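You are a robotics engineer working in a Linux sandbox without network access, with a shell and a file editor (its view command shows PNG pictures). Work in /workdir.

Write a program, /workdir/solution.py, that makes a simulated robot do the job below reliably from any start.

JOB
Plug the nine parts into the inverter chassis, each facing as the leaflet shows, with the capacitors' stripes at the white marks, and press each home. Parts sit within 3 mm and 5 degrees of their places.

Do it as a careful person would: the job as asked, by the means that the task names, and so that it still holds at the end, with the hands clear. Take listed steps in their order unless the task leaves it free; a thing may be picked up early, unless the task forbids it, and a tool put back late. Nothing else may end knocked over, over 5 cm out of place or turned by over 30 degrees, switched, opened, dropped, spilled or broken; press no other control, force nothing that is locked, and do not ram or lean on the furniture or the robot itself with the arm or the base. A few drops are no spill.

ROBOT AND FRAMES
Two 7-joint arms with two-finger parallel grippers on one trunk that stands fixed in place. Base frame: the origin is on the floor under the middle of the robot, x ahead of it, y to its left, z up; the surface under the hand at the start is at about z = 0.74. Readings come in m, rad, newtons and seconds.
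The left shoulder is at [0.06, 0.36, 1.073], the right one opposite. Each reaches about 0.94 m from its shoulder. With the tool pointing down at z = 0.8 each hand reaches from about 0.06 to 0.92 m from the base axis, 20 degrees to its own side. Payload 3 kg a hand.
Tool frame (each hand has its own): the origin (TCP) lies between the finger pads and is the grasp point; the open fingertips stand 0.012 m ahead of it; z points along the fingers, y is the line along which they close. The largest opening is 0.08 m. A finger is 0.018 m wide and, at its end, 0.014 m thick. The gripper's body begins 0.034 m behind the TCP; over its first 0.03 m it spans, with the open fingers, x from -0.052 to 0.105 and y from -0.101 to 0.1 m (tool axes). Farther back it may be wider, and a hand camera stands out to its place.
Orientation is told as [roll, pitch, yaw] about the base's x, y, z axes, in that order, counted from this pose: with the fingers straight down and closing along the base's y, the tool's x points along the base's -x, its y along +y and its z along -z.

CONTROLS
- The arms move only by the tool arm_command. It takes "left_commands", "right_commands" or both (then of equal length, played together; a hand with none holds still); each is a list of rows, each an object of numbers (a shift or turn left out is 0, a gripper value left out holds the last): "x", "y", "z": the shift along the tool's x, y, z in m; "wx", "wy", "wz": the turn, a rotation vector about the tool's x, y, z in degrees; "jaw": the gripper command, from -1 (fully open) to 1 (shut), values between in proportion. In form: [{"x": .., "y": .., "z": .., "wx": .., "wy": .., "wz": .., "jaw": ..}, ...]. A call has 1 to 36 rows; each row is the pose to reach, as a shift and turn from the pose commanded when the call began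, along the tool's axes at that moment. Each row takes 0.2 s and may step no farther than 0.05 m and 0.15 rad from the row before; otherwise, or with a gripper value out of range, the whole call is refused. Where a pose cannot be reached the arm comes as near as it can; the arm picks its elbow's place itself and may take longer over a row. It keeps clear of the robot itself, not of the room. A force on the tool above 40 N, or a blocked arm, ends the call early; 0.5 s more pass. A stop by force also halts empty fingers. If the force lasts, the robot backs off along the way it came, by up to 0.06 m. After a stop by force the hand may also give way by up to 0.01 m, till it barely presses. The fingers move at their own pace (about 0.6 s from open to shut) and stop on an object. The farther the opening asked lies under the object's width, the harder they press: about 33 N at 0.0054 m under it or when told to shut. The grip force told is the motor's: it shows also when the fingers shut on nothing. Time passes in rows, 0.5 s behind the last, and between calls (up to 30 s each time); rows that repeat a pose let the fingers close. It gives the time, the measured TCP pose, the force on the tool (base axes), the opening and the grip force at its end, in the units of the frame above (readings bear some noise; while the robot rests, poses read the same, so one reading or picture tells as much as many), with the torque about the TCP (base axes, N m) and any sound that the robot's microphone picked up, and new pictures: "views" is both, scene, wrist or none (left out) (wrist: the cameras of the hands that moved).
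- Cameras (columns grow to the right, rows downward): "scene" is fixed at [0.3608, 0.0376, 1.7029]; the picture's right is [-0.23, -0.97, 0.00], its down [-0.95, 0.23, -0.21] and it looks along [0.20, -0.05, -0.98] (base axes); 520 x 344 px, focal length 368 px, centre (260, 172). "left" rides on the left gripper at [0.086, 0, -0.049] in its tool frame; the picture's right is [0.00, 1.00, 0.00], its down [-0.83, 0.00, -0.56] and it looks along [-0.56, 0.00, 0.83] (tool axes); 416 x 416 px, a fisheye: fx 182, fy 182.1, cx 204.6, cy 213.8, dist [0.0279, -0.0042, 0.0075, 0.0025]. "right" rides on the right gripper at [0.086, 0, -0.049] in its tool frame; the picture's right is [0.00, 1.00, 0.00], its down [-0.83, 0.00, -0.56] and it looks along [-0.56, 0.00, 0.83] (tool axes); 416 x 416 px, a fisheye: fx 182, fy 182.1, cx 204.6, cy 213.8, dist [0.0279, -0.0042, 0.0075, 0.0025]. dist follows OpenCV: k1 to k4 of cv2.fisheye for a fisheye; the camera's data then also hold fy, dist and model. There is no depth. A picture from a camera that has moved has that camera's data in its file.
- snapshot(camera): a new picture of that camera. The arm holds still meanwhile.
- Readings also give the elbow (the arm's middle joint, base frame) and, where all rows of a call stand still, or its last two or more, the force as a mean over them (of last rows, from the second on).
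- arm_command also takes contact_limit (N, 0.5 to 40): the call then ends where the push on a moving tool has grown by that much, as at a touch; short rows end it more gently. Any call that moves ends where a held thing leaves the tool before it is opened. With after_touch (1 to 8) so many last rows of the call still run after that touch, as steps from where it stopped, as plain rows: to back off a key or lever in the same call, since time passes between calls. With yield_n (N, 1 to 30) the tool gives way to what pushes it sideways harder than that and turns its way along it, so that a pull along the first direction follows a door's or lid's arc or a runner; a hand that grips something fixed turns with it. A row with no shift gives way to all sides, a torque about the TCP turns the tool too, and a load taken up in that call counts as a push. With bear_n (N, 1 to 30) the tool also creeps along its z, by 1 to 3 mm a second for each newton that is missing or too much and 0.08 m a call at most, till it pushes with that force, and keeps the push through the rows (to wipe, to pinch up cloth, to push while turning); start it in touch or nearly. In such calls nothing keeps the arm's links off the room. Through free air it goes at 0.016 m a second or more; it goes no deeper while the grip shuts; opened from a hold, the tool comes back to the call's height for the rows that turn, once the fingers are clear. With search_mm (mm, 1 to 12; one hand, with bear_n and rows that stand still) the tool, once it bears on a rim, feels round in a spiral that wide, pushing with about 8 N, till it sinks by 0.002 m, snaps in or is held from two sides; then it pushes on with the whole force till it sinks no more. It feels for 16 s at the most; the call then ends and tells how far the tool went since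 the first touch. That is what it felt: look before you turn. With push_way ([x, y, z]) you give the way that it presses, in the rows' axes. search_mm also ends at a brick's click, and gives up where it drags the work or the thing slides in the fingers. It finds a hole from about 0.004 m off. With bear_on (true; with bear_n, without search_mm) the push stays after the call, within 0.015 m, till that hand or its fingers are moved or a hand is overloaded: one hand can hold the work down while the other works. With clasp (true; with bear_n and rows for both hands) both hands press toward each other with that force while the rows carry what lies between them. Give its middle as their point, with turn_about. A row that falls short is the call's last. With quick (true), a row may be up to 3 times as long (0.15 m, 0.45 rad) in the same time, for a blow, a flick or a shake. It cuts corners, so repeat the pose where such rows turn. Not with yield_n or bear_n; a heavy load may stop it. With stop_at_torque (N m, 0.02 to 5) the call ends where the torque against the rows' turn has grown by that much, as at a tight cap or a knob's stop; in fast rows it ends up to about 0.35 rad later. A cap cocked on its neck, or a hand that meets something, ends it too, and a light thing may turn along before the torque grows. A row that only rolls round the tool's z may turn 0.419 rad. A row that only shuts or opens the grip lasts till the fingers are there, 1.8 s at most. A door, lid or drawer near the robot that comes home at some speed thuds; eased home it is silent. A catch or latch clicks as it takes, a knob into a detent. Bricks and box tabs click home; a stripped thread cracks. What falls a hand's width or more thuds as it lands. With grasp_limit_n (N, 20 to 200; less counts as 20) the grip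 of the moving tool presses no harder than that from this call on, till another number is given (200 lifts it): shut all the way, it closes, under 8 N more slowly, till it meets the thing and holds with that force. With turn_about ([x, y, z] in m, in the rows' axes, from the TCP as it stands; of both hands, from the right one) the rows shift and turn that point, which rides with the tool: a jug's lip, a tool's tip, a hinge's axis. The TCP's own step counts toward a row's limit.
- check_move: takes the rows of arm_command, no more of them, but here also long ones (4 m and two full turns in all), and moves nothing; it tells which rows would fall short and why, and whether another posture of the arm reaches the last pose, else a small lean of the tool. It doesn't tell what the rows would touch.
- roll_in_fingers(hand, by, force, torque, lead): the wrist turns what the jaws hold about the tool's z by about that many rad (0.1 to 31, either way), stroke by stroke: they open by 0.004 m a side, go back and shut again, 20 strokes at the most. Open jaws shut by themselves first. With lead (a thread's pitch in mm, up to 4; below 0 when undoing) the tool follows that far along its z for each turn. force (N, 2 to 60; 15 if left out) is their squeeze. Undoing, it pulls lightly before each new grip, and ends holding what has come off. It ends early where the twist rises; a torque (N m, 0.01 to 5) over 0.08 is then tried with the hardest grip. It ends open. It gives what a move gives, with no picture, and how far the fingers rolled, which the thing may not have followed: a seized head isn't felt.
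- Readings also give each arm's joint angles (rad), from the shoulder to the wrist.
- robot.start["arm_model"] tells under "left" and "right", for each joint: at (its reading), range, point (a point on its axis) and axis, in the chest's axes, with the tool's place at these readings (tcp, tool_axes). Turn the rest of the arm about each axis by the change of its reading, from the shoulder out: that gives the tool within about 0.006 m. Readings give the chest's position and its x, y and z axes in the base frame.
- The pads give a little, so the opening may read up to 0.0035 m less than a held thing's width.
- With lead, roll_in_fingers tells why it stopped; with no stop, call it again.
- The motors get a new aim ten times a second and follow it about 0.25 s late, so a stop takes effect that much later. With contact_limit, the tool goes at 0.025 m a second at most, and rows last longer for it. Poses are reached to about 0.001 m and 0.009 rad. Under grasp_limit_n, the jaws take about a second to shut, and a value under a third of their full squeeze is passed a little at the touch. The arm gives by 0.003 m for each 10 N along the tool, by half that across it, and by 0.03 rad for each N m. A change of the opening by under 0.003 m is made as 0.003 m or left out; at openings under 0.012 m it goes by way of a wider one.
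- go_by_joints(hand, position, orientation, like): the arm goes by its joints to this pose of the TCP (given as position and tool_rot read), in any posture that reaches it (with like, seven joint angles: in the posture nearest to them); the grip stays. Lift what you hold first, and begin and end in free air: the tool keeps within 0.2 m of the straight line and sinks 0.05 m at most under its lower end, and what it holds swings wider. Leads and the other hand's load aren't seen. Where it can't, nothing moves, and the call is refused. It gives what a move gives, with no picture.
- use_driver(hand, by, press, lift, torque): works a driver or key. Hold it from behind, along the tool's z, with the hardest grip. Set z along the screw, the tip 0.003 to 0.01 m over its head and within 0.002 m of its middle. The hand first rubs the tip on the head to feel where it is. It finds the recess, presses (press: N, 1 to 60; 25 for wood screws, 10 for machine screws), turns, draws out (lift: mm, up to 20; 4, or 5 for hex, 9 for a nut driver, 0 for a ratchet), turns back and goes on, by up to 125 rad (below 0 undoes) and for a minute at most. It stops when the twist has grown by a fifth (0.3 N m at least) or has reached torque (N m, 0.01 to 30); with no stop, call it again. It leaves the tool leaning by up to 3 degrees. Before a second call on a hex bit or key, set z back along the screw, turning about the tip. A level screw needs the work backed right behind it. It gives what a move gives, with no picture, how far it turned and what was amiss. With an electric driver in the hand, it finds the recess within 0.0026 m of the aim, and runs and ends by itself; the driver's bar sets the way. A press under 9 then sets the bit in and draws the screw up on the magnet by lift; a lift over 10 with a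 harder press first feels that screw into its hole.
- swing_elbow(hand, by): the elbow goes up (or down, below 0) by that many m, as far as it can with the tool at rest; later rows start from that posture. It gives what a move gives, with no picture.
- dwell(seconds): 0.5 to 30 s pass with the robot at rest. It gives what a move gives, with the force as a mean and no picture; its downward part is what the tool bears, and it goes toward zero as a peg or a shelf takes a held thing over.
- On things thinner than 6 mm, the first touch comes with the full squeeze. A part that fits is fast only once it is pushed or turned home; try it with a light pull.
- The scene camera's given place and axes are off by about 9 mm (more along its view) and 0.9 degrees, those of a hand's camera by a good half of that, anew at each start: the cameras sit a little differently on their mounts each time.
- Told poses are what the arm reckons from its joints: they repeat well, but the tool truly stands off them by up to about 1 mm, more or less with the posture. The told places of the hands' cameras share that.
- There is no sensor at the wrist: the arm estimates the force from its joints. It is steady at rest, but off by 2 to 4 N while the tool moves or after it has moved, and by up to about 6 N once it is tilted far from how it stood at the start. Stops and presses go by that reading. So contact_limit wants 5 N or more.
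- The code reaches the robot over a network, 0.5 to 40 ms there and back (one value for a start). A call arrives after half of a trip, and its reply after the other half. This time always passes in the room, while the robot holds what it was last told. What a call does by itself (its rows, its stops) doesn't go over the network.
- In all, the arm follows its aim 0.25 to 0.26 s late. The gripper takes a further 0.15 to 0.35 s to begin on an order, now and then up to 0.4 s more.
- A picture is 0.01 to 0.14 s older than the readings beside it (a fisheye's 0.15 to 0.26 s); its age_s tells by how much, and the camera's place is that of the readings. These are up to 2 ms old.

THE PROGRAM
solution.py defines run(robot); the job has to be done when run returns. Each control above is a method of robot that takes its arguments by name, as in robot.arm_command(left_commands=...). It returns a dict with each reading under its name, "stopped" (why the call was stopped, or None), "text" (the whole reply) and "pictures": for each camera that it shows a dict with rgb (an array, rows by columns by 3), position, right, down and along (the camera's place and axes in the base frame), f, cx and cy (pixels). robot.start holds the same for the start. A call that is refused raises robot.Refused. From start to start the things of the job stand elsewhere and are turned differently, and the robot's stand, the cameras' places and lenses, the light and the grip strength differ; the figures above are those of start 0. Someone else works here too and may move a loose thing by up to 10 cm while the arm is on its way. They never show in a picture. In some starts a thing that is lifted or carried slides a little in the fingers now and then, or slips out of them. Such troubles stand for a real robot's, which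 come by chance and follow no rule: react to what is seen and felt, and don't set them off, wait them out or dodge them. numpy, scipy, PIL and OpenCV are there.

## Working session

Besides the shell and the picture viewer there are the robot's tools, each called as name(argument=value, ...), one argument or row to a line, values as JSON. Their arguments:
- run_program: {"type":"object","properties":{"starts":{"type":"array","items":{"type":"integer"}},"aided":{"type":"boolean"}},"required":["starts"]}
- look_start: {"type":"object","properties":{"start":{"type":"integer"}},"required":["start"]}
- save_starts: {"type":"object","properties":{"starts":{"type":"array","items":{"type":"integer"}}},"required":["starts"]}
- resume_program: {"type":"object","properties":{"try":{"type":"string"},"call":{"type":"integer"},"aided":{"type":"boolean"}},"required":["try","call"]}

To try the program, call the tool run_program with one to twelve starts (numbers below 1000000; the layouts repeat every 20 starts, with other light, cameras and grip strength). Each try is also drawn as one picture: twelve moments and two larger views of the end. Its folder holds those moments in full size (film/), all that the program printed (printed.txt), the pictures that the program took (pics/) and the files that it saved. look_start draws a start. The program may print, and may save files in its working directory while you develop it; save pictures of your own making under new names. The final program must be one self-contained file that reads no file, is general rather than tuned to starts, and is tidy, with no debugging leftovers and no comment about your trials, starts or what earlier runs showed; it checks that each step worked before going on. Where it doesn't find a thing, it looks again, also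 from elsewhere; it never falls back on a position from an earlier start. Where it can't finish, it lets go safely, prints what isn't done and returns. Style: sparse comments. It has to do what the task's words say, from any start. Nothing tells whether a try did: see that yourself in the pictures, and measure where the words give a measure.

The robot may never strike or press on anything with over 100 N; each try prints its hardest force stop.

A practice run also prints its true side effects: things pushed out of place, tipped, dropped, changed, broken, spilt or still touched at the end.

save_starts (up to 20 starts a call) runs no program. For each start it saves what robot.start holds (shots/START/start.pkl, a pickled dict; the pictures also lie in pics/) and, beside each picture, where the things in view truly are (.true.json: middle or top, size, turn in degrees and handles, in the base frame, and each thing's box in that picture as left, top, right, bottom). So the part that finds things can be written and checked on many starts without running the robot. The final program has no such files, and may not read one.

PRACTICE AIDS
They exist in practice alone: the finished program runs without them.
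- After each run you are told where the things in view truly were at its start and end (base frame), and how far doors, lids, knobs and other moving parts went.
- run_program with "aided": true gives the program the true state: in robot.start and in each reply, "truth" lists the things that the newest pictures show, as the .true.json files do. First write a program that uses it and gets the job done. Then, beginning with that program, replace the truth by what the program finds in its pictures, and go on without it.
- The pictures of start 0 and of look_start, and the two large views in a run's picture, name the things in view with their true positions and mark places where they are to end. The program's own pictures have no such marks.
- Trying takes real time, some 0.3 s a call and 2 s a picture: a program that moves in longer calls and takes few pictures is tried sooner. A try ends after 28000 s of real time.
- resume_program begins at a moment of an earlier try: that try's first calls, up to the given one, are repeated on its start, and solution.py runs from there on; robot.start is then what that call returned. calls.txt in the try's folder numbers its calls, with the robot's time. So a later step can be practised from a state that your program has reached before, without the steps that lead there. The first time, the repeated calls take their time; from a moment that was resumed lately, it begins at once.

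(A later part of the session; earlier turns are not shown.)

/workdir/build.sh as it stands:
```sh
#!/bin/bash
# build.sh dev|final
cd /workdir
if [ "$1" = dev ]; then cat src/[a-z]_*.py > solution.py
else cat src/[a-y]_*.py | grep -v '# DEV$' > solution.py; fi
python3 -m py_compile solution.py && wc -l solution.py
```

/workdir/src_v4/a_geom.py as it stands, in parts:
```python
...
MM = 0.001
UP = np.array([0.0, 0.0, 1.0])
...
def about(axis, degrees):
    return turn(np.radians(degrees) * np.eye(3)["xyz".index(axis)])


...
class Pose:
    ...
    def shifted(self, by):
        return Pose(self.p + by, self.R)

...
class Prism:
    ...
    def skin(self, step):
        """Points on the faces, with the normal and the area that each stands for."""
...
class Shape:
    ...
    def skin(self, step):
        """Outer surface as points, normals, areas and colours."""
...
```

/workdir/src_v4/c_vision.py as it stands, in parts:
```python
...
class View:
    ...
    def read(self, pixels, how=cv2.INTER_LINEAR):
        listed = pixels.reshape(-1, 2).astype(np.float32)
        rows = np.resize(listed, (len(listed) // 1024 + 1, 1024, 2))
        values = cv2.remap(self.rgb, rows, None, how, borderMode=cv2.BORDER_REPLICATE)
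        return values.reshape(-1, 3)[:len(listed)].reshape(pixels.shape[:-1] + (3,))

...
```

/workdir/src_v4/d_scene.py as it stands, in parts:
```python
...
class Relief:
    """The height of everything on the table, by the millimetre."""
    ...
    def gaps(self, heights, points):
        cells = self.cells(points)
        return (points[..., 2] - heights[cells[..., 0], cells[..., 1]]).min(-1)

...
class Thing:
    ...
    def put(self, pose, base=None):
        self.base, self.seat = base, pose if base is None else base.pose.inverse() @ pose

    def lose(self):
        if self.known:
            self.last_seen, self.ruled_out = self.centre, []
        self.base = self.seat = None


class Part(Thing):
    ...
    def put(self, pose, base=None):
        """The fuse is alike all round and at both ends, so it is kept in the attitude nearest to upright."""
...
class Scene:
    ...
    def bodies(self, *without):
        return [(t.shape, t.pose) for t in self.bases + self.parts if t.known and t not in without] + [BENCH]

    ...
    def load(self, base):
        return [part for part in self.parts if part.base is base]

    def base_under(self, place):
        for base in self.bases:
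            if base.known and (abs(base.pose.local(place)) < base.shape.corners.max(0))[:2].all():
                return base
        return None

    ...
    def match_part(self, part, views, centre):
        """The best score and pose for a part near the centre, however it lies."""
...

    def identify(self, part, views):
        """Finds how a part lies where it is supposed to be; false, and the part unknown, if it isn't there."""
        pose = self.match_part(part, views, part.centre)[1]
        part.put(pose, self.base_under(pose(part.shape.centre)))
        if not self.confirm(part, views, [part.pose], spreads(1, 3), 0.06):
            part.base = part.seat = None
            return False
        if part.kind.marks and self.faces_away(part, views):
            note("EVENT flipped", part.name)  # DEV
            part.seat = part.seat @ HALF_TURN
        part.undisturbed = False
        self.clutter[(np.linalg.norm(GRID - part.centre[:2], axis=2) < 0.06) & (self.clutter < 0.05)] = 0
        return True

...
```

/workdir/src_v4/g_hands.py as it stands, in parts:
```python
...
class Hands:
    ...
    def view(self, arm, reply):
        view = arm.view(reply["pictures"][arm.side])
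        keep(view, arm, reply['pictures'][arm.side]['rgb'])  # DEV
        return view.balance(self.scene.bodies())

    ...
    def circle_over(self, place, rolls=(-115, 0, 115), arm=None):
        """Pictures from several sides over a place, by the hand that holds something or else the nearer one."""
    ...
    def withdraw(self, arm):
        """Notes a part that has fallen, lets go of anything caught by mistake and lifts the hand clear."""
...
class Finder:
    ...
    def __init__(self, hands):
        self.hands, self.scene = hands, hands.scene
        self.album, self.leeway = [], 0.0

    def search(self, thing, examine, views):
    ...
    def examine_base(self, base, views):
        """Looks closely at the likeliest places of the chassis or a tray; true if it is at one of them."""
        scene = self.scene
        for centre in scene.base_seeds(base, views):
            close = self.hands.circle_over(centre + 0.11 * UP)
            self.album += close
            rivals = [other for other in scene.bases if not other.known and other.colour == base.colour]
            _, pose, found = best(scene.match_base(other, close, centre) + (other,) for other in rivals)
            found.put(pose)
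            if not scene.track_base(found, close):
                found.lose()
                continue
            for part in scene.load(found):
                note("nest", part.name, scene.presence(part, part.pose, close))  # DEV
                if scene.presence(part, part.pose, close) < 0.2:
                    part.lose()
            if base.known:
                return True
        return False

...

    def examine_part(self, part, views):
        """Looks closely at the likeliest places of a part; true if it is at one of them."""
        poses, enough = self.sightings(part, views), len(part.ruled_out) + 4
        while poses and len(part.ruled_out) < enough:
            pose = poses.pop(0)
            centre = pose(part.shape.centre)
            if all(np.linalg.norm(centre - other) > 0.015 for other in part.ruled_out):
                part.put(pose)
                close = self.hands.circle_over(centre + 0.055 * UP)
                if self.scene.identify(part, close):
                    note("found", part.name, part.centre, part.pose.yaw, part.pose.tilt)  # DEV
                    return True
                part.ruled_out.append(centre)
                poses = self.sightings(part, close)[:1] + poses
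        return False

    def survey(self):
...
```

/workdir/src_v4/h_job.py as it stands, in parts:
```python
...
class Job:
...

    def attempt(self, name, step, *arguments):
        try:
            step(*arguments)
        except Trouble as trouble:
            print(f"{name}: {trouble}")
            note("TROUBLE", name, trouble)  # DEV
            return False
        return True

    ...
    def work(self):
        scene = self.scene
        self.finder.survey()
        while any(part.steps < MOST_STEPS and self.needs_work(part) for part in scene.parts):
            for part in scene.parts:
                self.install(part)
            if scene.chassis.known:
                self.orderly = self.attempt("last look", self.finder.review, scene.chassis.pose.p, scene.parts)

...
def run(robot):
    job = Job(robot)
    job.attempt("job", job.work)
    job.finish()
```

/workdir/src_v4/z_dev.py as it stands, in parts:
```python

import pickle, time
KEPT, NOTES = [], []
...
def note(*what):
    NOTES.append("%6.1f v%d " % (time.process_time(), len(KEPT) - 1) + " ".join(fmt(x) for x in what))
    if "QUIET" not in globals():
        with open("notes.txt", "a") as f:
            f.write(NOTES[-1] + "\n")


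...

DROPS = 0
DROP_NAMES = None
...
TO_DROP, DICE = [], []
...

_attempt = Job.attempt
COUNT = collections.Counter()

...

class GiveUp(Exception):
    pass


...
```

```bash
cd /workdir && python3 - <<'E'
import re
def sub(path, old, new):
    s = open(path).read()
    assert s.count(old) == 1, (path, old, s.count(old))
    open(path, 'w').write(s.replace(old, new))

sub('src/g_hands.py', '''        self.album, self.leeway = [], 0.0
''', '''        self.album, self.leeway = [hands.view(arm, hands.robot.start) for arm in hands.arms], 0.0
''')
sub('src/g_hands.py', '''        scene = self.scene
        self.album = [self.hands.view(arm, self.hands.robot.start) for arm in self.hands.arms]
        if not self.search''', '''        """Finds everything for the first time; after a mishap it goes on with what is still unknown."""
        scene = self.scene
        for arm in self.hands.arms:
            self.hands.withdraw(arm)
            if not arm.mount.any():
                scene.chassis.lose()
        if not self.search''')
sub('src/g_hands.py', '''    def examine_part(self, part, views):''', '''    def close_views(self, part, pose):
        """Pictures from all round a part that may lie at this pose; meanwhile it counts as an obstacle."""
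        part.put(pose)
        try:
            return self.hands.circle_over(part.centre + 0.055 * UP)
        finally:
            part.base = part.seat = None

    def examine_part(self, part, views):''')
sub('src/g_hands.py', '''                part.put(pose)
                close = self.hands.circle_over(centre + 0.055 * UP)
                if self.scene.identify(part, close):''', '''                close = self.close_views(part, pose)
                if self.scene.identify(part, close, centre):''')
sub('src/d_scene.py', '''    def identify(self, part, views):
        """Finds how a part lies where it is supposed to be; false, and the part unknown, if it isn't there."""
        pose = self.match_part(part, views, part.centre)[1]''', '''    def identify(self, part, views, centre):
        """Finds how a part lies near the centre; false, and the part unknown, if it isn't there."""
        pose = self.match_part(part, views, centre)[1]''')
sub('src/h_job.py', '''        except Trouble as trouble:
            print(f"{name}: {trouble}")
            note("TROUBLE", name, trouble)  # DEV
''', '''        except Exception as trouble:
            print(f"{name}: {trouble}")
            note("TROUBLE", name, trouble, "" if isinstance(trouble, Trouble) else "BUG " + traceback.format_exc())  # DEV
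''')
sub('src/h_job.py', '''    def attempt(self, name, step, *arguments):
''', '''    def attempt(self, name, step, *arguments):
        """Runs a step; whatever goes wrong in it is told, and the result is false."""
''')
sub('src/h_job.py', '''        self.finder.survey()
        while''', '''        if not any(self.attempt("first look", self.finder.survey) for _ in range(3)):
            return
        while''')
sub('src/h_job.py', '''    job.attempt("job", job.work)
''', '''    job.work()
''')
sub('src/z_dev.py', 'import pickle, time', 'import pickle, time, traceback')
sub('src/z_dev.py', 'class GiveUp(Exception)', 'class GiveUp(BaseException)')
sub('src/z_dev.py', '''_attempt = Job.attempt
''', '''MOVES = ["green terminal block", "control module", "relay", "first capacitor", "second driver card"]
_fetch = Job.fetch


def _moved(self, part):
    """Imitates someone moving a thing, by shifting the belief."""
    if part.name in MOVES:
        MOVES.remove(part.name)
        dice, scene = DICE[0], self.scene
        thing = {"relay": part.holder, "first capacitor": part.holder, "second driver card": scene.chassis}.get(part.name, part)
        if thing is not part and dice.random() < 0.6:
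            return _fetch(self, part)
        relief = Relief(scene.bodies(thing, *scene.load(thing))[:-1], scene.clutter)
        for _ in range(400):
            a, r = dice.random() * 6.283, dice.uniform(0.02, 0.1)
            pose = Pose(thing.pose.p + (r * np.cos(a), r * np.sin(a), 0), about("z", dice.uniform(-25, 25)) @ thing.pose.R)
            points = pose(thing.shape.skin(4 * MM)[0])
            gap = relief.gaps(relief.near, points)
            if thing is part:
                pose = pose.shifted(-gap * UP)
            if abs(gap) < (0.006 if thing is part else 0.001):
                note("EVENT moved", thing.name, thing.pose.p, pose.p)
                thing.put(pose, scene.base_under(pose.p) if thing is part else None)
                break
    return _fetch(self, part)


Job.fetch = _moved
_attempt = Job.attempt
''')
E
grep -n "identify(" -r src dev.py *.py | grep -v solution; ./build.sh dev
```

```text
src/d_scene.py:296:    def identify(self, part, views, centre):
src/g_hands.py:164:                if self.scene.identify(part, close, centre):
1945 solution.py
```

run_program(
  starts=[81,83,86,90],
)

```text
start 81: the program ran to its end; ended at 600 s after 237 calls; force stops 0; side effects: none; picture: runs/023_start81/film.png
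truly, at the start (base frame, m): inverter chassis middle [0.615, 0.153, 0.768], turned 23.0 degrees; link capacitor middle [0.69, 0.418, 0.772], turned -90.0 degrees; link capacitor middle [0.69, 0.342, 0.772], turned -90.0 degrees; green terminal block middle [0.498, 0.314, 0.751], turned 37.0 degrees; cartridge fuse middle [0.594, 0.35, 0.76], turned -90.0 degrees; yellow relay middle [0.682, -0.043, 0.767], turned -92.0 degrees; orange terminal block middle [0.679, -0.123, 0.761], turned -92.0 degrees; driver card middle [0.622, -0.041, 0.77], turned -92.0 degrees; driver card middle [0.619, -0.121, 0.77], turned -92.0 degrees; control module middle [0.557, -0.031, 0.756], turned -124.0 degrees; module tray middle [0.621, -0.081, 0.747], turned -92.0 degrees; capacitor tray middle [0.64, 0.38, 0.749], turned -90.0 degrees; yellow banana plug middle [0.822, -0.116, 0.751], turned -90.0 degrees; yellow banana plug middle [0.822, -0.156, 0.751], turned -90.0 degrees
truly, at the end (base frame, m): inverter chassis middle [0.615, 0.153, 0.768], turned 22.0 degrees; link capacitor middle [0.575, 0.186, 0.806], turned 22.0 degrees; link capacitor middle [0.522, 0.164, 0.806], turned 22.0 degrees; green terminal block middle [0.554, 0.071, 0.795], turned 22.0 degrees; cartridge fuse middle [0.551, 0.12, 0.792], turned 22.0 degrees; yellow relay middle [0.628, 0.21, 0.802], turned 23.0 degrees; orange terminal block middle [0.678, 0.231, 0.795], turned 22.0 degrees; driver card middle [0.624, 0.153, 0.805], turned 23.0 degrees; driver card middle [0.685, 0.179, 0.805], turned 23.0 degrees; control module middle [0.627, 0.104, 0.794], turned 23.0 degrees; capacitor tray middle [0.639, 0.38, 0.749], turned -90.0 degrees
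green terminal block: the green terminal block isn't where it was
control module: the control module isn't where it was
All nine parts are home.

start 83: the program ran to its end; ended at 531 s after 222 calls; force stops 0; side effects: none; picture: runs/023_start83/film.png
truly, at the start (base frame, m): inverter chassis middle [0.557, -0.04, 0.768], turned 7.0 degrees; link capacitor middle [0.694, 0.263, 0.772], turned -93.0 degrees; link capacitor middle [0.69, 0.187, 0.772], turned -93.0 degrees; green terminal block middle [0.565, 0.24, 0.753], turned 137.0 degrees; cartridge fuse middle [0.594, 0.2, 0.76], turned -93.0 degrees; yellow relay middle [0.7, -0.21, 0.767], turned -90.0 degrees; orange terminal block middle [0.7, -0.29, 0.761], turned -90.0 degrees; driver card middle [0.639, -0.21, 0.77], turned -90.0 degrees; driver card middle [0.639, -0.29, 0.77], turned -90.0 degrees; control module middle [0.512, -0.235, 0.751], turned 96.0 degrees; capacitor tray middle [0.642, 0.228, 0.749], turned -93.0 degrees; module tray middle [0.64, -0.25, 0.747], turned -90.0 degrees; green banana plug middle [0.822, 0.246, 0.751], turned -90.0 degrees; green banana plug middle [0.822, 0.286, 0.751], turned -90.0 degrees; black banana plug middle [0.822, 0.322, 0.751], turned -90.0 degrees; inverter leaflet middle [0.93, -0.01, 0.873], turned -90.0 degrees
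truly, at the end (base frame, m): inverter chassis middle [0.556, -0.04, 0.768], turned 7.0 degrees; link capacitor middle [0.527, 0.002, 0.806], turned 7.0 degrees; link capacitor middle [0.469, -0.005, 0.806], turned 7.0 degrees; green terminal block middle [0.475, -0.103, 0.795], turned 7.0 degrees; cartridge fuse middle [0.485, -0.055, 0.792], turned 7.0 degrees; yellow relay middle [0.584, 0.012, 0.802], turned 7.0 degrees; orange terminal block middle [0.638, 0.018, 0.795], turned 7.0 degrees; driver card middle [0.564, -0.042, 0.805], turned 7.0 degrees; driver card middle [0.63, -0.034, 0.805], turned 7.0 degrees; control module middle [0.554, -0.091, 0.793], turned 7.0 degrees
second driver card: the chassis isn't where it was
All nine parts are home.

start 86: the program ran to its end; ended at 584 s after 240 calls; force stops 0; side effects: none; picture: runs/023_start86/film.png
truly, at the start (base frame, m): inverter chassis middle [0.638, 0.047, 0.768], turned -92.0 degrees; link capacitor middle [0.69, 0.318, 0.772], turned -90.0 degrees; link capacitor middle [0.69, 0.242, 0.772], turned -90.0 degrees; green terminal block middle [0.506, 0.235, 0.748], turned 80.0 degrees; cartridge fuse middle [0.594, 0.25, 0.76], turned -90.0 degrees; yellow relay middle [0.675, -0.145, 0.767], turned -85.0 degrees; orange terminal block middle [0.682, -0.225, 0.761], turned -85.0 degrees; driver card middle [0.615, -0.151, 0.77], turned -85.0 degrees; driver card middle [0.622, -0.23, 0.77], turned -85.0 degrees; control module middle [0.546, -0.243, 0.756], turned -74.0 degrees; module tray middle [0.619, -0.19, 0.747], turned -85.0 degrees; capacitor tray middle [0.64, 0.28, 0.749], turned -90.0 degrees; yellow banana plug middle [0.822, -0.216, 0.751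], turned -90.0 degrees; yellow banana plug middle [0.822, -0.256, 0.751], turned -90.0 degrees; blue banana plug middle [0.822, -0.292, 0.751], turned -90.0 degrees; blue banana plug middle [0.822, -0.332, 0.751], turned -90.0 degrees
truly, at the end (base frame, m): inverter chassis middle [0.637, 0.048, 0.768], turned -92.0 degrees; link capacitor middle [0.684, 0.07, 0.806], turned -93.0 degrees; link capacitor middle [0.687, 0.128, 0.806], turned -93.0 degrees; green terminal block middle [0.589, 0.138, 0.795], turned -92.0 degrees; cartridge fuse middle [0.634, 0.12, 0.792], turned -92.0 degrees; yellow relay middle [0.684, 0.012, 0.802], turned -93.0 degrees; orange terminal block middle [0.681, -0.042, 0.795], turned -92.0 degrees; driver card middle [0.634, 0.04, 0.805], turned -93.0 degrees; driver card middle [0.631, -0.026, 0.805], turned -92.0 degrees; control module middle [0.588, 0.058, 0.794], turned -93.0 degrees; capacitor tray middle [0.64, 0.28, 0.749], turned -90.0 degrees
green terminal block: the green terminal block isn't where it was
control module: the control module isn't where it was
All nine parts are home.

start 90: the program ran to its end; ended at 506 s after 215 calls; force stops 0; side effects: none; picture: runs/023_start90/film.png
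truly, at the start (base frame, m): inverter chassis middle [0.571, 0.142, 0.768], turned -17.0 degrees; link capacitor middle [0.632, 0.408, 0.772], turned -94.0 degrees; link capacitor middle [0.627, 0.332, 0.772], turned -94.0 degrees; green terminal block middle [0.51, 0.443, 0.759], turned 74.0 degrees; cartridge fuse middle [0.532, 0.347, 0.76], turned -94.0 degrees; yellow relay middle [0.65, -0.051, 0.767], turned -93.0 degrees; orange terminal block middle [0.646, -0.131, 0.761], turned -93.0 degrees; driver card middle [0.59, -0.048, 0.77], turned -93.0 degrees; driver card middle [0.586, -0.128, 0.77], turned -93.0 degrees; control module middle [0.513, -0.037, 0.757], turned -48.0 degrees; module tray middle [0.588, -0.088, 0.747], turned -93.0 degrees; capacitor tray middle [0.58, 0.374, 0.749], turned -94.0 degrees; yellow banana plug middle [0.772, -0.116, 0.751], turned -90.0 degrees; yellow banana plug middle [0.772, -0.156, 0.751], turned -90.0 degrees; blue banana plug middle [0.772, -0.192, 0.751], turned -90.0 degrees; blue banana plug middle [0.772, -0.232, 0.751], turned -90.0 degrees
truly, at the end (base frame, m): inverter chassis middle [0.57, 0.14, 0.768], turned -16.0 degrees; link capacitor middle [0.56, 0.191, 0.806], turned -16.0 degrees; link capacitor middle [0.504, 0.207, 0.806], turned -17.0 degrees; green terminal block middle [0.471, 0.114, 0.795], turned -16.0 degrees; cartridge fuse middle [0.499, 0.154, 0.792], turned -16.0 degrees; yellow relay middle [0.616, 0.176, 0.802], turned -16.0 degrees; orange terminal block middle [0.668, 0.161, 0.795], turned -16.0 degrees; driver card middle [0.577, 0.135, 0.805], turned -16.0 degrees; driver card middle [0.641, 0.116, 0.804], turned -16.0 degrees; control module middle [0.549, 0.094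, 0.793], turned -16.0 degrees; capacitor tray middle [0.579, 0.374, 0.749], turned -94.0 degrees
green terminal block: the green terminal block isn't where it was
control module: the control module isn't where it was
All nine parts are home.
```

```bash
cd /workdir; python3 brief.py 023 | cut -c1-190; grep -h BUG runs/023*/notes.txt
```

```text
== 023_start81 v71 end None
v20 found green terminal block [0.4974, 0.3141, 0.7518] -64.80 89.88
v23 found control module [0.5581, -0.0314, 0.7572] -124.37 42.83
v26 EVENT moved green terminal block [0.5116, 0.3153, 0.7518] [0.4564, 0.3317, 0.751]
v26 plan green terminal block right 18.31 [0.0059, 0.0, 0.0303] 49.88 40.00 16.00 26.00 None [0.398, 0.038, 0.74] [0.0, 0.0, 1.0] 
v27 track green terminal block 0.04 -0.97 [0.0 0.4 -0.3 | -0.37 0.04 0.04] 
v27 TROUBLE green terminal block the green terminal block isn't where it was 
v33 found green terminal block [0.4973, 0.3142, 0.7517] -110.85 90.05
v33 plan green terminal block right 16.52 [0.0066, 0.0, 0.0295] 30.05 60.00 16.00 26.00 None [0.398, 0.038, 0.74] [0.0, 0.0, 1.0] 
v42 EVENT moved control module [0.5638, -0.0367, 0.7474] [0.5134, -0.0962, 0.7518]
v43 track control module 0.06 -0.99 [-0.2 -0.1 0.2 | -0.50 0.86 0.80] 
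v43 TROUBLE control module the control module isn't where it was 
v49 found control module [0.5579, -0.0313, 0.7567] -124.31 42.33
v52 track control module 0.83 0.93 [-0.1 -0.1 -0.1 | -3.20 0.35 0.09] 
v58 EVENT moved module tray [0.6207, -0.0808, 0.7406] [0.5539, -0.1081, 0.7406]
v59 track module tray 0.86 1.00 [-5.6 71.8 0.5 | 0.05 -0.08 -19.82] other
== 023_start83 v65 end None
v20 found green terminal block [0.5653, 0.241, 0.754] 136.03 90.34
v23 found control module [0.5126, -0.2354, 0.7518] 95.43 43.11
v26 EVENT moved green terminal block [0.5752, 0.2504, 0.7537] [0.5744, 0.2287, 0.7541]
v26 plan green terminal block right 18.33 [0.0, -0.0145, 0.0217] 35.36 55.00 22.00 32.00 None [0.402, 0.154, 0.74] [0.0, 0.0, 1.0] 
v27 track green terminal block 0.80 0.88 [15.0 -0.2 -12.4 | 1.10 -1.32 0.45] other
v27 plan green terminal block right 17.56 [0.0, -0.0145, 0.0237] 34.51 55.00 22.00 32.00 None [0.406, 0.154, 0.74] [0.0, 0.0, 1.0] 
v29 plan green terminal block right 11.78 [0.0003, -0.0156, 0.024] 55.00 55.99 21.30 31.30 None [0.406, 0.154, 0.74] [0.0, 0.0, 1.0] 
v37 EVENT moved control module [0.5211, -0.2347, 0.7427] [0.4991, -0.2099, 0.7414]
v37 plan control module left 12.51 [-0.0, 0.002, 0.025] 43.11 0.00 56.00 66.00 None [0.406, -0.258, 0.74] [0.0, 0.0, 1.0] 
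v38 track control module 0.72 0.99 [-26.7 -12.6 -12.0 | 0.10 1.96 -3.27] other
v44 EVENT moved chassis [0.5563, -0.0404, 0.7808] [0.6162, 0.0191, 0.7808]
v46 track chassis 0.37 -0.22 [-69.2 -33.1 -0.1 | 0.02 0.01 -4.30] other
v46 TROUBLE second driver card the chassis isn't where it was 
v49 track chassis 0.50 0.69 [-72.1 -35.5 1.5 | 0.36 0.23 -13.81] other
v50 track chassis 0.65 0.74 [-5.2 -0.4 0.1 | -0.01 -0.00 -0.29] other
v52 EVENT moved module tray [0.6398, -0.2503, 0.7404] [0.6433, -0.23, 0.7404]
v53 track module tray 0.84 1.00 [18.7 -9.4 0.6 | 0.03 -0.04 -15.30] other
== 023_start86 v72 end None
v20 found green terminal block [0.5061, 0.2353, 0.7491] 79.99 89.95
v23 found control module [0.5457, -0.2428, 0.7563] -73.80 42.23
v26 EVENT moved green terminal block [0.5201, 0.2328, 0.749] [0.5236, 0.1421, 0.7479]
v26 plan green terminal block right 16.21 [0.0, -0.0099, 0.0303] 49.95 40.00 22.00 32.00 None [0.418, 0.106, 0.74] [0.0, 0.0, 1.0] 
v27 track green terminal block 0.16 -0.98 [5.2 -0.0 7.4 | -0.09 -2.08 0.07] other
v27 TROUBLE green terminal block the green terminal block isn't where it was 
v33 found green terminal block [0.5062, 0.2351, 0.7488] 79.89 90.22
v33 plan green terminal block right 17.16 [0.0, -0.0079, 0.0303] 50.22 40.00 22.00 32.00 None [0.414, 0.114, 0.74] [0.0, 0.0, 1.0] 
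v41 track chassis 0.69 0.29 [0.9 -0.9 0.4 | -0.11 -0.07 0.28] 
v42 EVENT moved control module [0.5533, -0.2401, 0.7473] [0.5182, -0.2507, 0.7506]
v43 track control module 0.25 0.42 [2.8 22.9 -20.8 | 1.58 6.15 5.80] other
v43 TROUBLE control module the control module isn't where it was 
v49 found control module [0.5453, -0.2428, 0.756] -74.09 43.47
v49 plan control module left 7.19 [-0.0, 0.007, 0.0228] 23.47 20.08 56.00 66.00 chassis [0.5869, 0.0569, 0.7821] [0.0, -0.0, 1.0] 
v51 press 30 407.50 None [-1.7, 0.7, 1.5] stopped in row 6 (left hand): it sank and bears again, or is held from two sides; the commanded pose is now the measured one
v51 plug control module False [-0.5 2.3 -1.3 | -1.44 0.01 0.20]
v52 held control module 0.49 [1.4 -0.6 -3.5 | -0.34 10.04 0.18] 0.30 [-0.4 -0.5 -0.1 | -0.31 3.06 0.04] [0.3, 0.32, 0.24, 0.21, 0.49, 0.35]
== 023_start90 v69 end None
v20 found green terminal block [0.51, 0.4433, 0.7597] 73.22 0.62
v23 found control module [0.513, -0.0376, 0.7574] -47.50 0.24
v26 EVENT moved green terminal block [0.5103, 0.4435, 0.7456] [0.4886, 0.5371, 0.74]
v27 track green terminal block 0.03 -0.98 [-0.7 0.1 -0.1 | -0.07 -0.14 0.60] 
v27 TROUBLE green terminal block the green terminal block isn't where it was 
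v33 found green terminal block [0.5095, 0.4435, 0.7592] 73.74 0.66
v35 plug green terminal block True [0.3 -2.5 -1.0 | 0.92 -0.08 0.21]
v39 EVENT moved control module [0.5127, -0.037, 0.7445] [0.4172, -0.0655, 0.7401]
v40 track control module 0.04 -0.99 [-0.5 -0.3 -0.1 | -0.03 0.23 1.81] 
v40 TROUBLE control module the control module isn't where it was 
v46 found control module [0.5129, -0.0374, 0.7579] -47.57 0.09
v51 held first driver card 0.71 [0.9 0.3 5.3 | 0.13 -0.17 0.16] 0.63 [0.9 0.3 1.0 | -0.17 -0.79 0.02] [0.63, 0.56, 0.71, 0.68, 0.19, 0.32]
v59 EVENT moved capacitor tray [0.5797, 0.3731, 0.7401] [0.6144, 0.371, 0.7401]
v60 track capacitor tray 0.72 1.00 [-5.6 -35.0 0.4 | -0.03 0.16 -8.65] other
```

```bash
cd /workdir && sed -i 's/^DROPS = 0/DROPS = 3/; s/^MOVES = .*/MOVES = []/' src/z_dev.py && ./build.sh dev
```

```text
1945 solution.py
```

run_program(
  starts=[88,92,94,96,98,99],
)

```text
start 88: the program ran to its end; ended at 819 s after 330 calls; force stops 0; side effects: none; picture: runs/024_start88/film.png
truly, at the start (base frame, m): inverter chassis middle [0.516, -0.011, 0.768], turned 124.0 degrees; link capacitor middle [0.64, 0.268, 0.772], turned -90.0 degrees; link capacitor middle [0.64, 0.192, 0.772], turned -90.0 degrees; green terminal block middle [0.544, 0.302, 0.756], turned -169.0 degrees; cartridge fuse middle [0.544, 0.2, 0.76], turned -90.0 degrees; yellow relay middle [0.65, -0.21, 0.767], turned -90.0 degrees; orange terminal block middle [0.65, -0.29, 0.761], turned -90.0 degrees; driver card middle [0.589, -0.21, 0.77], turned -90.0 degrees; driver card middle [0.589, -0.29, 0.77], turned -90.0 degrees; control module middle [0.554, -0.203, 0.757], turned -88.0 degrees; capacitor tray middle [0.59, 0.23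, 0.749], turned -90.0 degrees; module tray middle [0.59, -0.25, 0.747], turned -90.0 degrees; green banana plug middle [0.772, 0.246, 0.751], turned -90.0 degrees; green banana plug middle [0.772, 0.286, 0.751], turned -90.0 degrees; black banana plug middle [0.772, 0.322, 0.751], turned -90.0 degrees; black banana plug middle [0.772, 0.362, 0.751], turned -90.0 degrees
truly, at the end (base frame, m): inverter chassis middle [0.516, -0.012, 0.768], turned 124.0 degrees; link capacitor middle [0.491, -0.058, 0.806], turned 124.0 degrees; link capacitor middle [0.524, -0.106, 0.806], turned 123.0 degrees; green terminal block middle [0.609, -0.056, 0.796], turned 124.0 degrees; cartridge fuse middle [0.561, -0.068, 0.792], turned 124.0 degrees; yellow relay middle [0.457, -0.01, 0.802], turned 125.0 degrees; orange terminal block middle [0.427, 0.034, 0.795], turned 124.0 degrees; driver card middle [0.514, -0.004, 0.805], turned 124.0 degrees; driver card middle [0.476, 0.051, 0.805], turned 125.0 degrees; control module middle [0.562, 0.01, 0.793], turned 124.0 degrees; grey t-shirt middle [0.709, 0.61, 0.769], its own corners (two of the hem, then the upper outer ends) [[0.613, 0.736, 0.745], [0.607, 0.532, 0.742], [0.684, 0.693, 0.759], [0.788, 0.661, 0.769]], the middle of its top edge [0.805, 0.686, 0.742], 21% lying open; module tray middle [0.59, -0.25, 0.747], turned -90.0 degrees; capacitor tray middle [0.59, 0.23, 0.749], turned -90.0 degrees
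fuse: sabotage
control module: sabotage
second driver card: sabotage
second driver card: the fingers didn't close on it as planned
second driver card: it has been laid aside and may have settled any way
All nine parts are home.

start 92: the program ran to its end; ended at 742 s after 306 calls; force stops 0; side effects: none; picture: runs/024_start92/film.png
truly, at the start (base frame, m): inverter chassis middle [0.488, 0.117, 0.768], turned -18.0 degrees; link capacitor middle [0.631, 0.418, 0.772], turned -88.0 degrees; link capacitor middle [0.633, 0.342, 0.772], turned -88.0 degrees; green terminal block middle [0.573, 0.502, 0.754], turned -150.0 degrees; cartridge fuse middle [0.537, 0.348, 0.76], turned -88.0 degrees; yellow relay middle [0.636, -0.064, 0.767], turned -91.0 degrees; orange terminal block middle [0.634, -0.144, 0.761], turned -91.0 degrees; driver card middle [0.576, -0.063, 0.77], turned -91.0 degrees; driver card middle [0.574, -0.143, 0.77], turned -91.0 degrees; control module middle [0.498, -0.15, 0.757], turned 59.0 degrees; blue banana plug middle [0.772, -0.192, 0.751], turned -90.0 degrees; yellow banana plug middle [0.772, -0.156, 0.751], turned -90.0 degrees; blue banana plug middle [0.772, -0.232, 0.751], turned -90.0 degrees; capacitor tray middle [0.582, 0.379, 0.749], turned -88.0 degrees; yellow banana plug middle [0.772, -0.116, 0.751], turned -90.0 degrees; white banana plug middle [0.772, -0.268, 0.751], turned -90.0 degrees
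truly, at the end (base frame, m): inverter chassis middle [0.487, 0.116, 0.768], turned -19.0 degrees; link capacitor middle [0.479, 0.167, 0.806], turned -18.0 degrees; link capacitor middle [0.424, 0.186, 0.806], turned -20.0 degrees; green terminal block middle [0.387, 0.095, 0.795], turned -19.0 degrees; cartridge fuse middle [0.417, 0.133, 0.792], turned -19.0 degrees; yellow relay middle [0.535, 0.15, 0.802], turned -19.0 degrees; orange terminal block middle [0.586, 0.133, 0.795], turned -18.0 degrees; driver card middle [0.494, 0.111, 0.805], turned -19.0 degrees; driver card middle [0.556, 0.09, 0.805], turned -18.0 degrees; control module middle [0.463, 0.071, 0.793], turned -18.0 degrees; capacitor tray middle [0.58, 0.379, 0.749], turned -89.0 degrees
control module: sabotage
control module: the left arm stopped in row 23 (left hand): the held thing left the tool; the commanded pose is now the measured one
relay: sabotage
first capacitor: the left arm stopped in row 4 (left hand): the held thing left the tool; the commanded pose is now the measured one
second capacitor: sabotage
All nine parts are home.

start 94: the program ran to its end; ended at 821 s after 338 calls; force stops 0; side effects: none; picture: runs/024_start94/film.png
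truly, at the start (base frame, m): inverter chassis middle [0.539, -0.057, 0.768], turned 71.0 degrees; link capacitor middle [0.69, 0.218, 0.772], turned -90.0 degrees; link capacitor middle [0.69, 0.142, 0.772], turned -90.0 degrees; green terminal block middle [0.635, 0.282, 0.754], turned -14.0 degrees; cartridge fuse middle [0.594, 0.15, 0.76], turned -90.0 degrees; yellow relay middle [0.7, -0.26, 0.767], turned -90.0 degrees; orange terminal block middle [0.7, -0.34, 0.761], turned -90.0 degrees; driver card middle [0.639, -0.26, 0.77], turned -90.0 degrees; driver card middle [0.639, -0.34, 0.77], turned -90.0 degrees; control module middle [0.56, -0.336, 0.757], turned 178.0 degrees; module tray middle [0.64, -0.3, 0.747], turned -90.0 degrees; capacitor tray middle [0.64, 0.18, 0.749], turned -90.0 degrees; green banana plug middle [0.822, 0.196, 0.751], turned -90.0 degrees; green banana plug middle [0.822, 0.236, 0.751], turned -90.0 degrees; black banana plug middle [0.822, 0.272, 0.751], turned -90.0 degrees; black banana plug middle [0.822, 0.312, 0.751], turned -90.0 degrees
truly, at the end (base frame, m): inverter chassis middle [0.539, -0.057, 0.768], turned 71.0 degrees; link capacitor middle [0.487, -0.065, 0.806], turned 73.0 degrees; link capacitor middle [0.469, -0.12, 0.806], turned 73.0 degrees; green terminal block middle [0.56, -0.157, 0.795], turned 71.0 degrees; cartridge fuse middle [0.521, -0.127, 0.792], turned 71.0 degrees; yellow relay middle [0.504, -0.009, 0.802], turned 72.0 degrees; orange terminal block middle [0.521, 0.042, 0.795], turned 72.0 degrees; driver card middle [0.544, -0.05, 0.805], turned 72.0 degrees; driver card middle [0.565, 0.012, 0.805], turned 72.0 degrees; control module middle [0.584, -0.081, 0.793], turned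 71.0 degrees; module tray middle [0.638, -0.3, 0.747], turned -90.0 degrees; grey t-shirt middle [0.759, 0.56, 0.769], its own corners (two of the hem, then the upper outer ends) [[0.663, 0.686, 0.745], [0.657, 0.482, 0.742], [0.734, 0.643, 0.759], [0.838, 0.611, 0.769]], the middle of its top edge [0.855, 0.636, 0.742], 21% lying open
fuse: sabotage
green terminal block: sabotage
green terminal block: the right arm doesn't reach its aim
first driver card: sabotage
All nine parts are home.

start 96: the program ran to its end; ended at 963 s after 401 calls; force stops 0; side effects: none; picture: runs/024_start96/film.png
truly, at the start (base frame, m): inverter chassis middle [0.536, 0.004, 0.768], turned 14.0 degrees; link capacitor middle [0.677, 0.264, 0.772], turned -90.0 degrees; link capacitor middle [0.677, 0.188, 0.772], turned -90.0 degrees; green terminal block middle [0.639, 0.244, 0.759], turned 90.0 degrees; cartridge fuse middle [0.581, 0.196, 0.76], turned -90.0 degrees; yellow relay middle [0.7, -0.21, 0.767], turned -90.0 degrees; orange terminal block middle [0.7, -0.29, 0.761], turned -90.0 degrees; driver card middle [0.639, -0.21, 0.77], turned -90.0 degrees; driver card middle [0.639, -0.29, 0.77], turned -90.0 degrees; control module middle [0.533, -0.263, 0.752], turned 90.0 degrees; capacitor tray middle [0.627, 0.226, 0.749], turned -90.0 degrees; module tray middle [0.64, -0.25, 0.747], turned -90.0 degrees; green banana plug middle [0.822, 0.246, 0.751], turned -90.0 degrees; green banana plug middle [0.822, 0.286, 0.751], turned -90.0 degrees; black banana plug middle [0.822, 0.322, 0.751], turned -90.0 degrees; yellow banana plug middle [0.822, -0.306, 0.751], turned -90.0 degrees
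truly, at the end (base frame, m): inverter chassis middle [0.624, -0.036, 0.768], turned 13.0 degrees; link capacitor middle [0.59, 0.004, 0.806], turned 13.0 degrees; link capacitor middle [0.534, -0.01, 0.806], turned 11.0 degrees; green terminal block middle [0.55, -0.106, 0.795], turned 14.0 degrees; cartridge fuse middle [0.556, -0.058, 0.792], turned 13.0 degrees; yellow relay middle [0.646, 0.019, 0.802], turned 13.0 degrees; orange terminal block middle [0.699, 0.031, 0.795], turned 13.0 degrees; driver card middle [0.632, -0.036, 0.805], turned 13.0 degrees; driver card middle [0.697, -0.021, 0.805], turned 13.0 degrees; control module middle [0.627, -0.086, 0.793], turned 13.0 degrees; module tray middle [0.638, -0.25, 0.747], turned -90.0 degrees
orange terminal block: sabotage
first driver card: sabotage
first driver card: the fingers didn't close on it as planned
first driver card: the fingers didn't close on it as planned
first driver card: the fingers didn't close on it as planned
first capacitor: sabotage
first capacitor: the first capacitor isn't where it was
All nine parts are home.

start 98: the program ran to its end; ended at 1242 s after 477 calls; force stops 1, the hardest at 40 N; side effects: none; picture: runs/024_start98/film.png
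truly, at the start (base frame, m): inverter chassis middle [0.513, -0.009, 0.768], turned 178.0 degrees; link capacitor middle [0.645, 0.272, 0.772], turned -88.0 degrees; link capacitor middle [0.648, 0.196, 0.772], turned -88.0 degrees; green terminal block middle [0.477, 0.267, 0.754], turned -149.0 degrees; cartridge fuse middle [0.551, 0.201, 0.76], turned -88.0 degrees; yellow relay middle [0.646, -0.219, 0.767], turned -95.0 degrees; orange terminal block middle [0.639, -0.299, 0.761], turned -95.0 degrees; driver card middle [0.586, -0.214, 0.77], turned -95.0 degrees; driver card middle [0.579, -0.293, 0.77], turned -95.0 degrees; control module middle [0.505, -0.301, 0.757], turned -127.0 degrees; module tray middle [0.583, -0.254, 0.747], turned -95.0 degrees; capacitor tray middle [0.597, 0.232, 0.749], turned -88.0 degrees; yellow banana plug middle [0.772, -0.266, 0.751], turned -90.0 degrees; yellow banana plug middle [0.772, -0.306, 0.751], turned -90.0 degrees; blue banana plug middle [0.772, -0.342, 0.751], turned -90.0 degrees; blue banana plug middle [0.772, -0.382, 0.751], turned -90.0 degrees
truly, at the end (base frame, m): inverter chassis middle [0.513, -0.009, 0.768], turned 178.0 degrees; link capacitor middle [0.536, -0.056, 0.806], turned 177.0 degrees; link capacitor middle [0.594, -0.058, 0.806], turned 177.0 degrees; green terminal block middle [0.603, 0.04, 0.795], turned 177.0 degrees; cartridge fuse middle [0.585, -0.006, 0.792], turned 178.0 degrees; yellow relay middle [0.478, -0.056, 0.802], turned 178.0 degrees; orange terminal block middle [0.424, -0.054, 0.795], turned 178.0 degrees; driver card middle [0.506, -0.006, 0.805], turned 178.0 degrees; driver card middle [0.439, -0.004, 0.805], turned 178.0 degrees; control module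 middle [0.523, 0.04, 0.793], turned 178.0 degrees; grey t-shirt middle [0.709, 0.61, 0.769], its own corners (two of the hem, then the upper outer ends) [[0.613, 0.736, 0.745], [0.607, 0.532, 0.742], [0.684, 0.693, 0.759], [0.788, 0.661, 0.769]], the middle of its top edge [0.805, 0.686, 0.742], 21% lying open; module tray middle [0.582, -0.254, 0.747], turned -95.0 degrees; capacitor tray middle [0.597, 0.232, 0.749], turned -88.0 degrees
fuse: sabotage
fuse: the left arm stopped in row 16 (left hand): the force on the tool passed its limit at 40 N (the readings are from after the stop); the commanded pose is now the measured one
green terminal block: sabotage
first driver card: sabotage
All nine parts are home.

start 99: the program ran to its end; ended at 910 s after 368 calls; force stops 0; side effects: none; picture: runs/024_start99/film.png
truly, at the start (base frame, m): inverter chassis middle [0.605, 0.137, 0.768], turned -69.0 degrees; link capacitor middle [0.74, 0.418, 0.772], turned -90.0 degrees; link capacitor middle [0.74, 0.342, 0.772], turned -90.0 degrees; green terminal block middle [0.587, 0.481, 0.754], turned 10.0 degrees; cartridge fuse middle [0.644, 0.35, 0.76], turned -90.0 degrees; yellow relay middle [0.75, -0.06, 0.767], turned -90.0 degrees; orange terminal block middle [0.75, -0.14, 0.761], turned -90.0 degrees; driver card middle [0.689, -0.06, 0.77], turned -90.0 degrees; driver card middle [0.689, -0.14, 0.77], turned -90.0 degrees; control module middle [0.633, -0.161, 0.757], turned -131.0 degrees; capacitor tray middle [0.69, 0.38, 0.749], turned -90.0 degrees
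truly, at the end (base frame, m): inverter chassis middle [0.604, 0.137, 0.768], turned -69.0 degrees; link capacitor middle [0.638, 0.176, 0.806], turned -70.0 degrees; link capacitor middle [0.618, 0.23, 0.806], turned -71.0 degrees; green terminal block middle [0.524, 0.2, 0.795], turned -69.0 degrees; cartridge fuse middle [0.573, 0.202, 0.792], turned -69.0 degrees; yellow relay middle [0.661, 0.122, 0.802], turned -69.0 degrees; orange terminal block middle [0.68, 0.072, 0.795], turned -69.0 degrees; driver card middle [0.605, 0.129, 0.805], turned -68.0 degrees; driver card middle [0.628, 0.066, 0.805], turned -69.0 degrees; control module middle [0.554, 0.127, 0.793], turned -69.0 degrees; capacitor tray middle [0.69, 0.38, 0.749], turned -90.0 degrees
orange terminal block: sabotage
first driver card: sabotage
first driver card: the first driver card isn't where it was
second driver card: sabotage
All nine parts are home.
```

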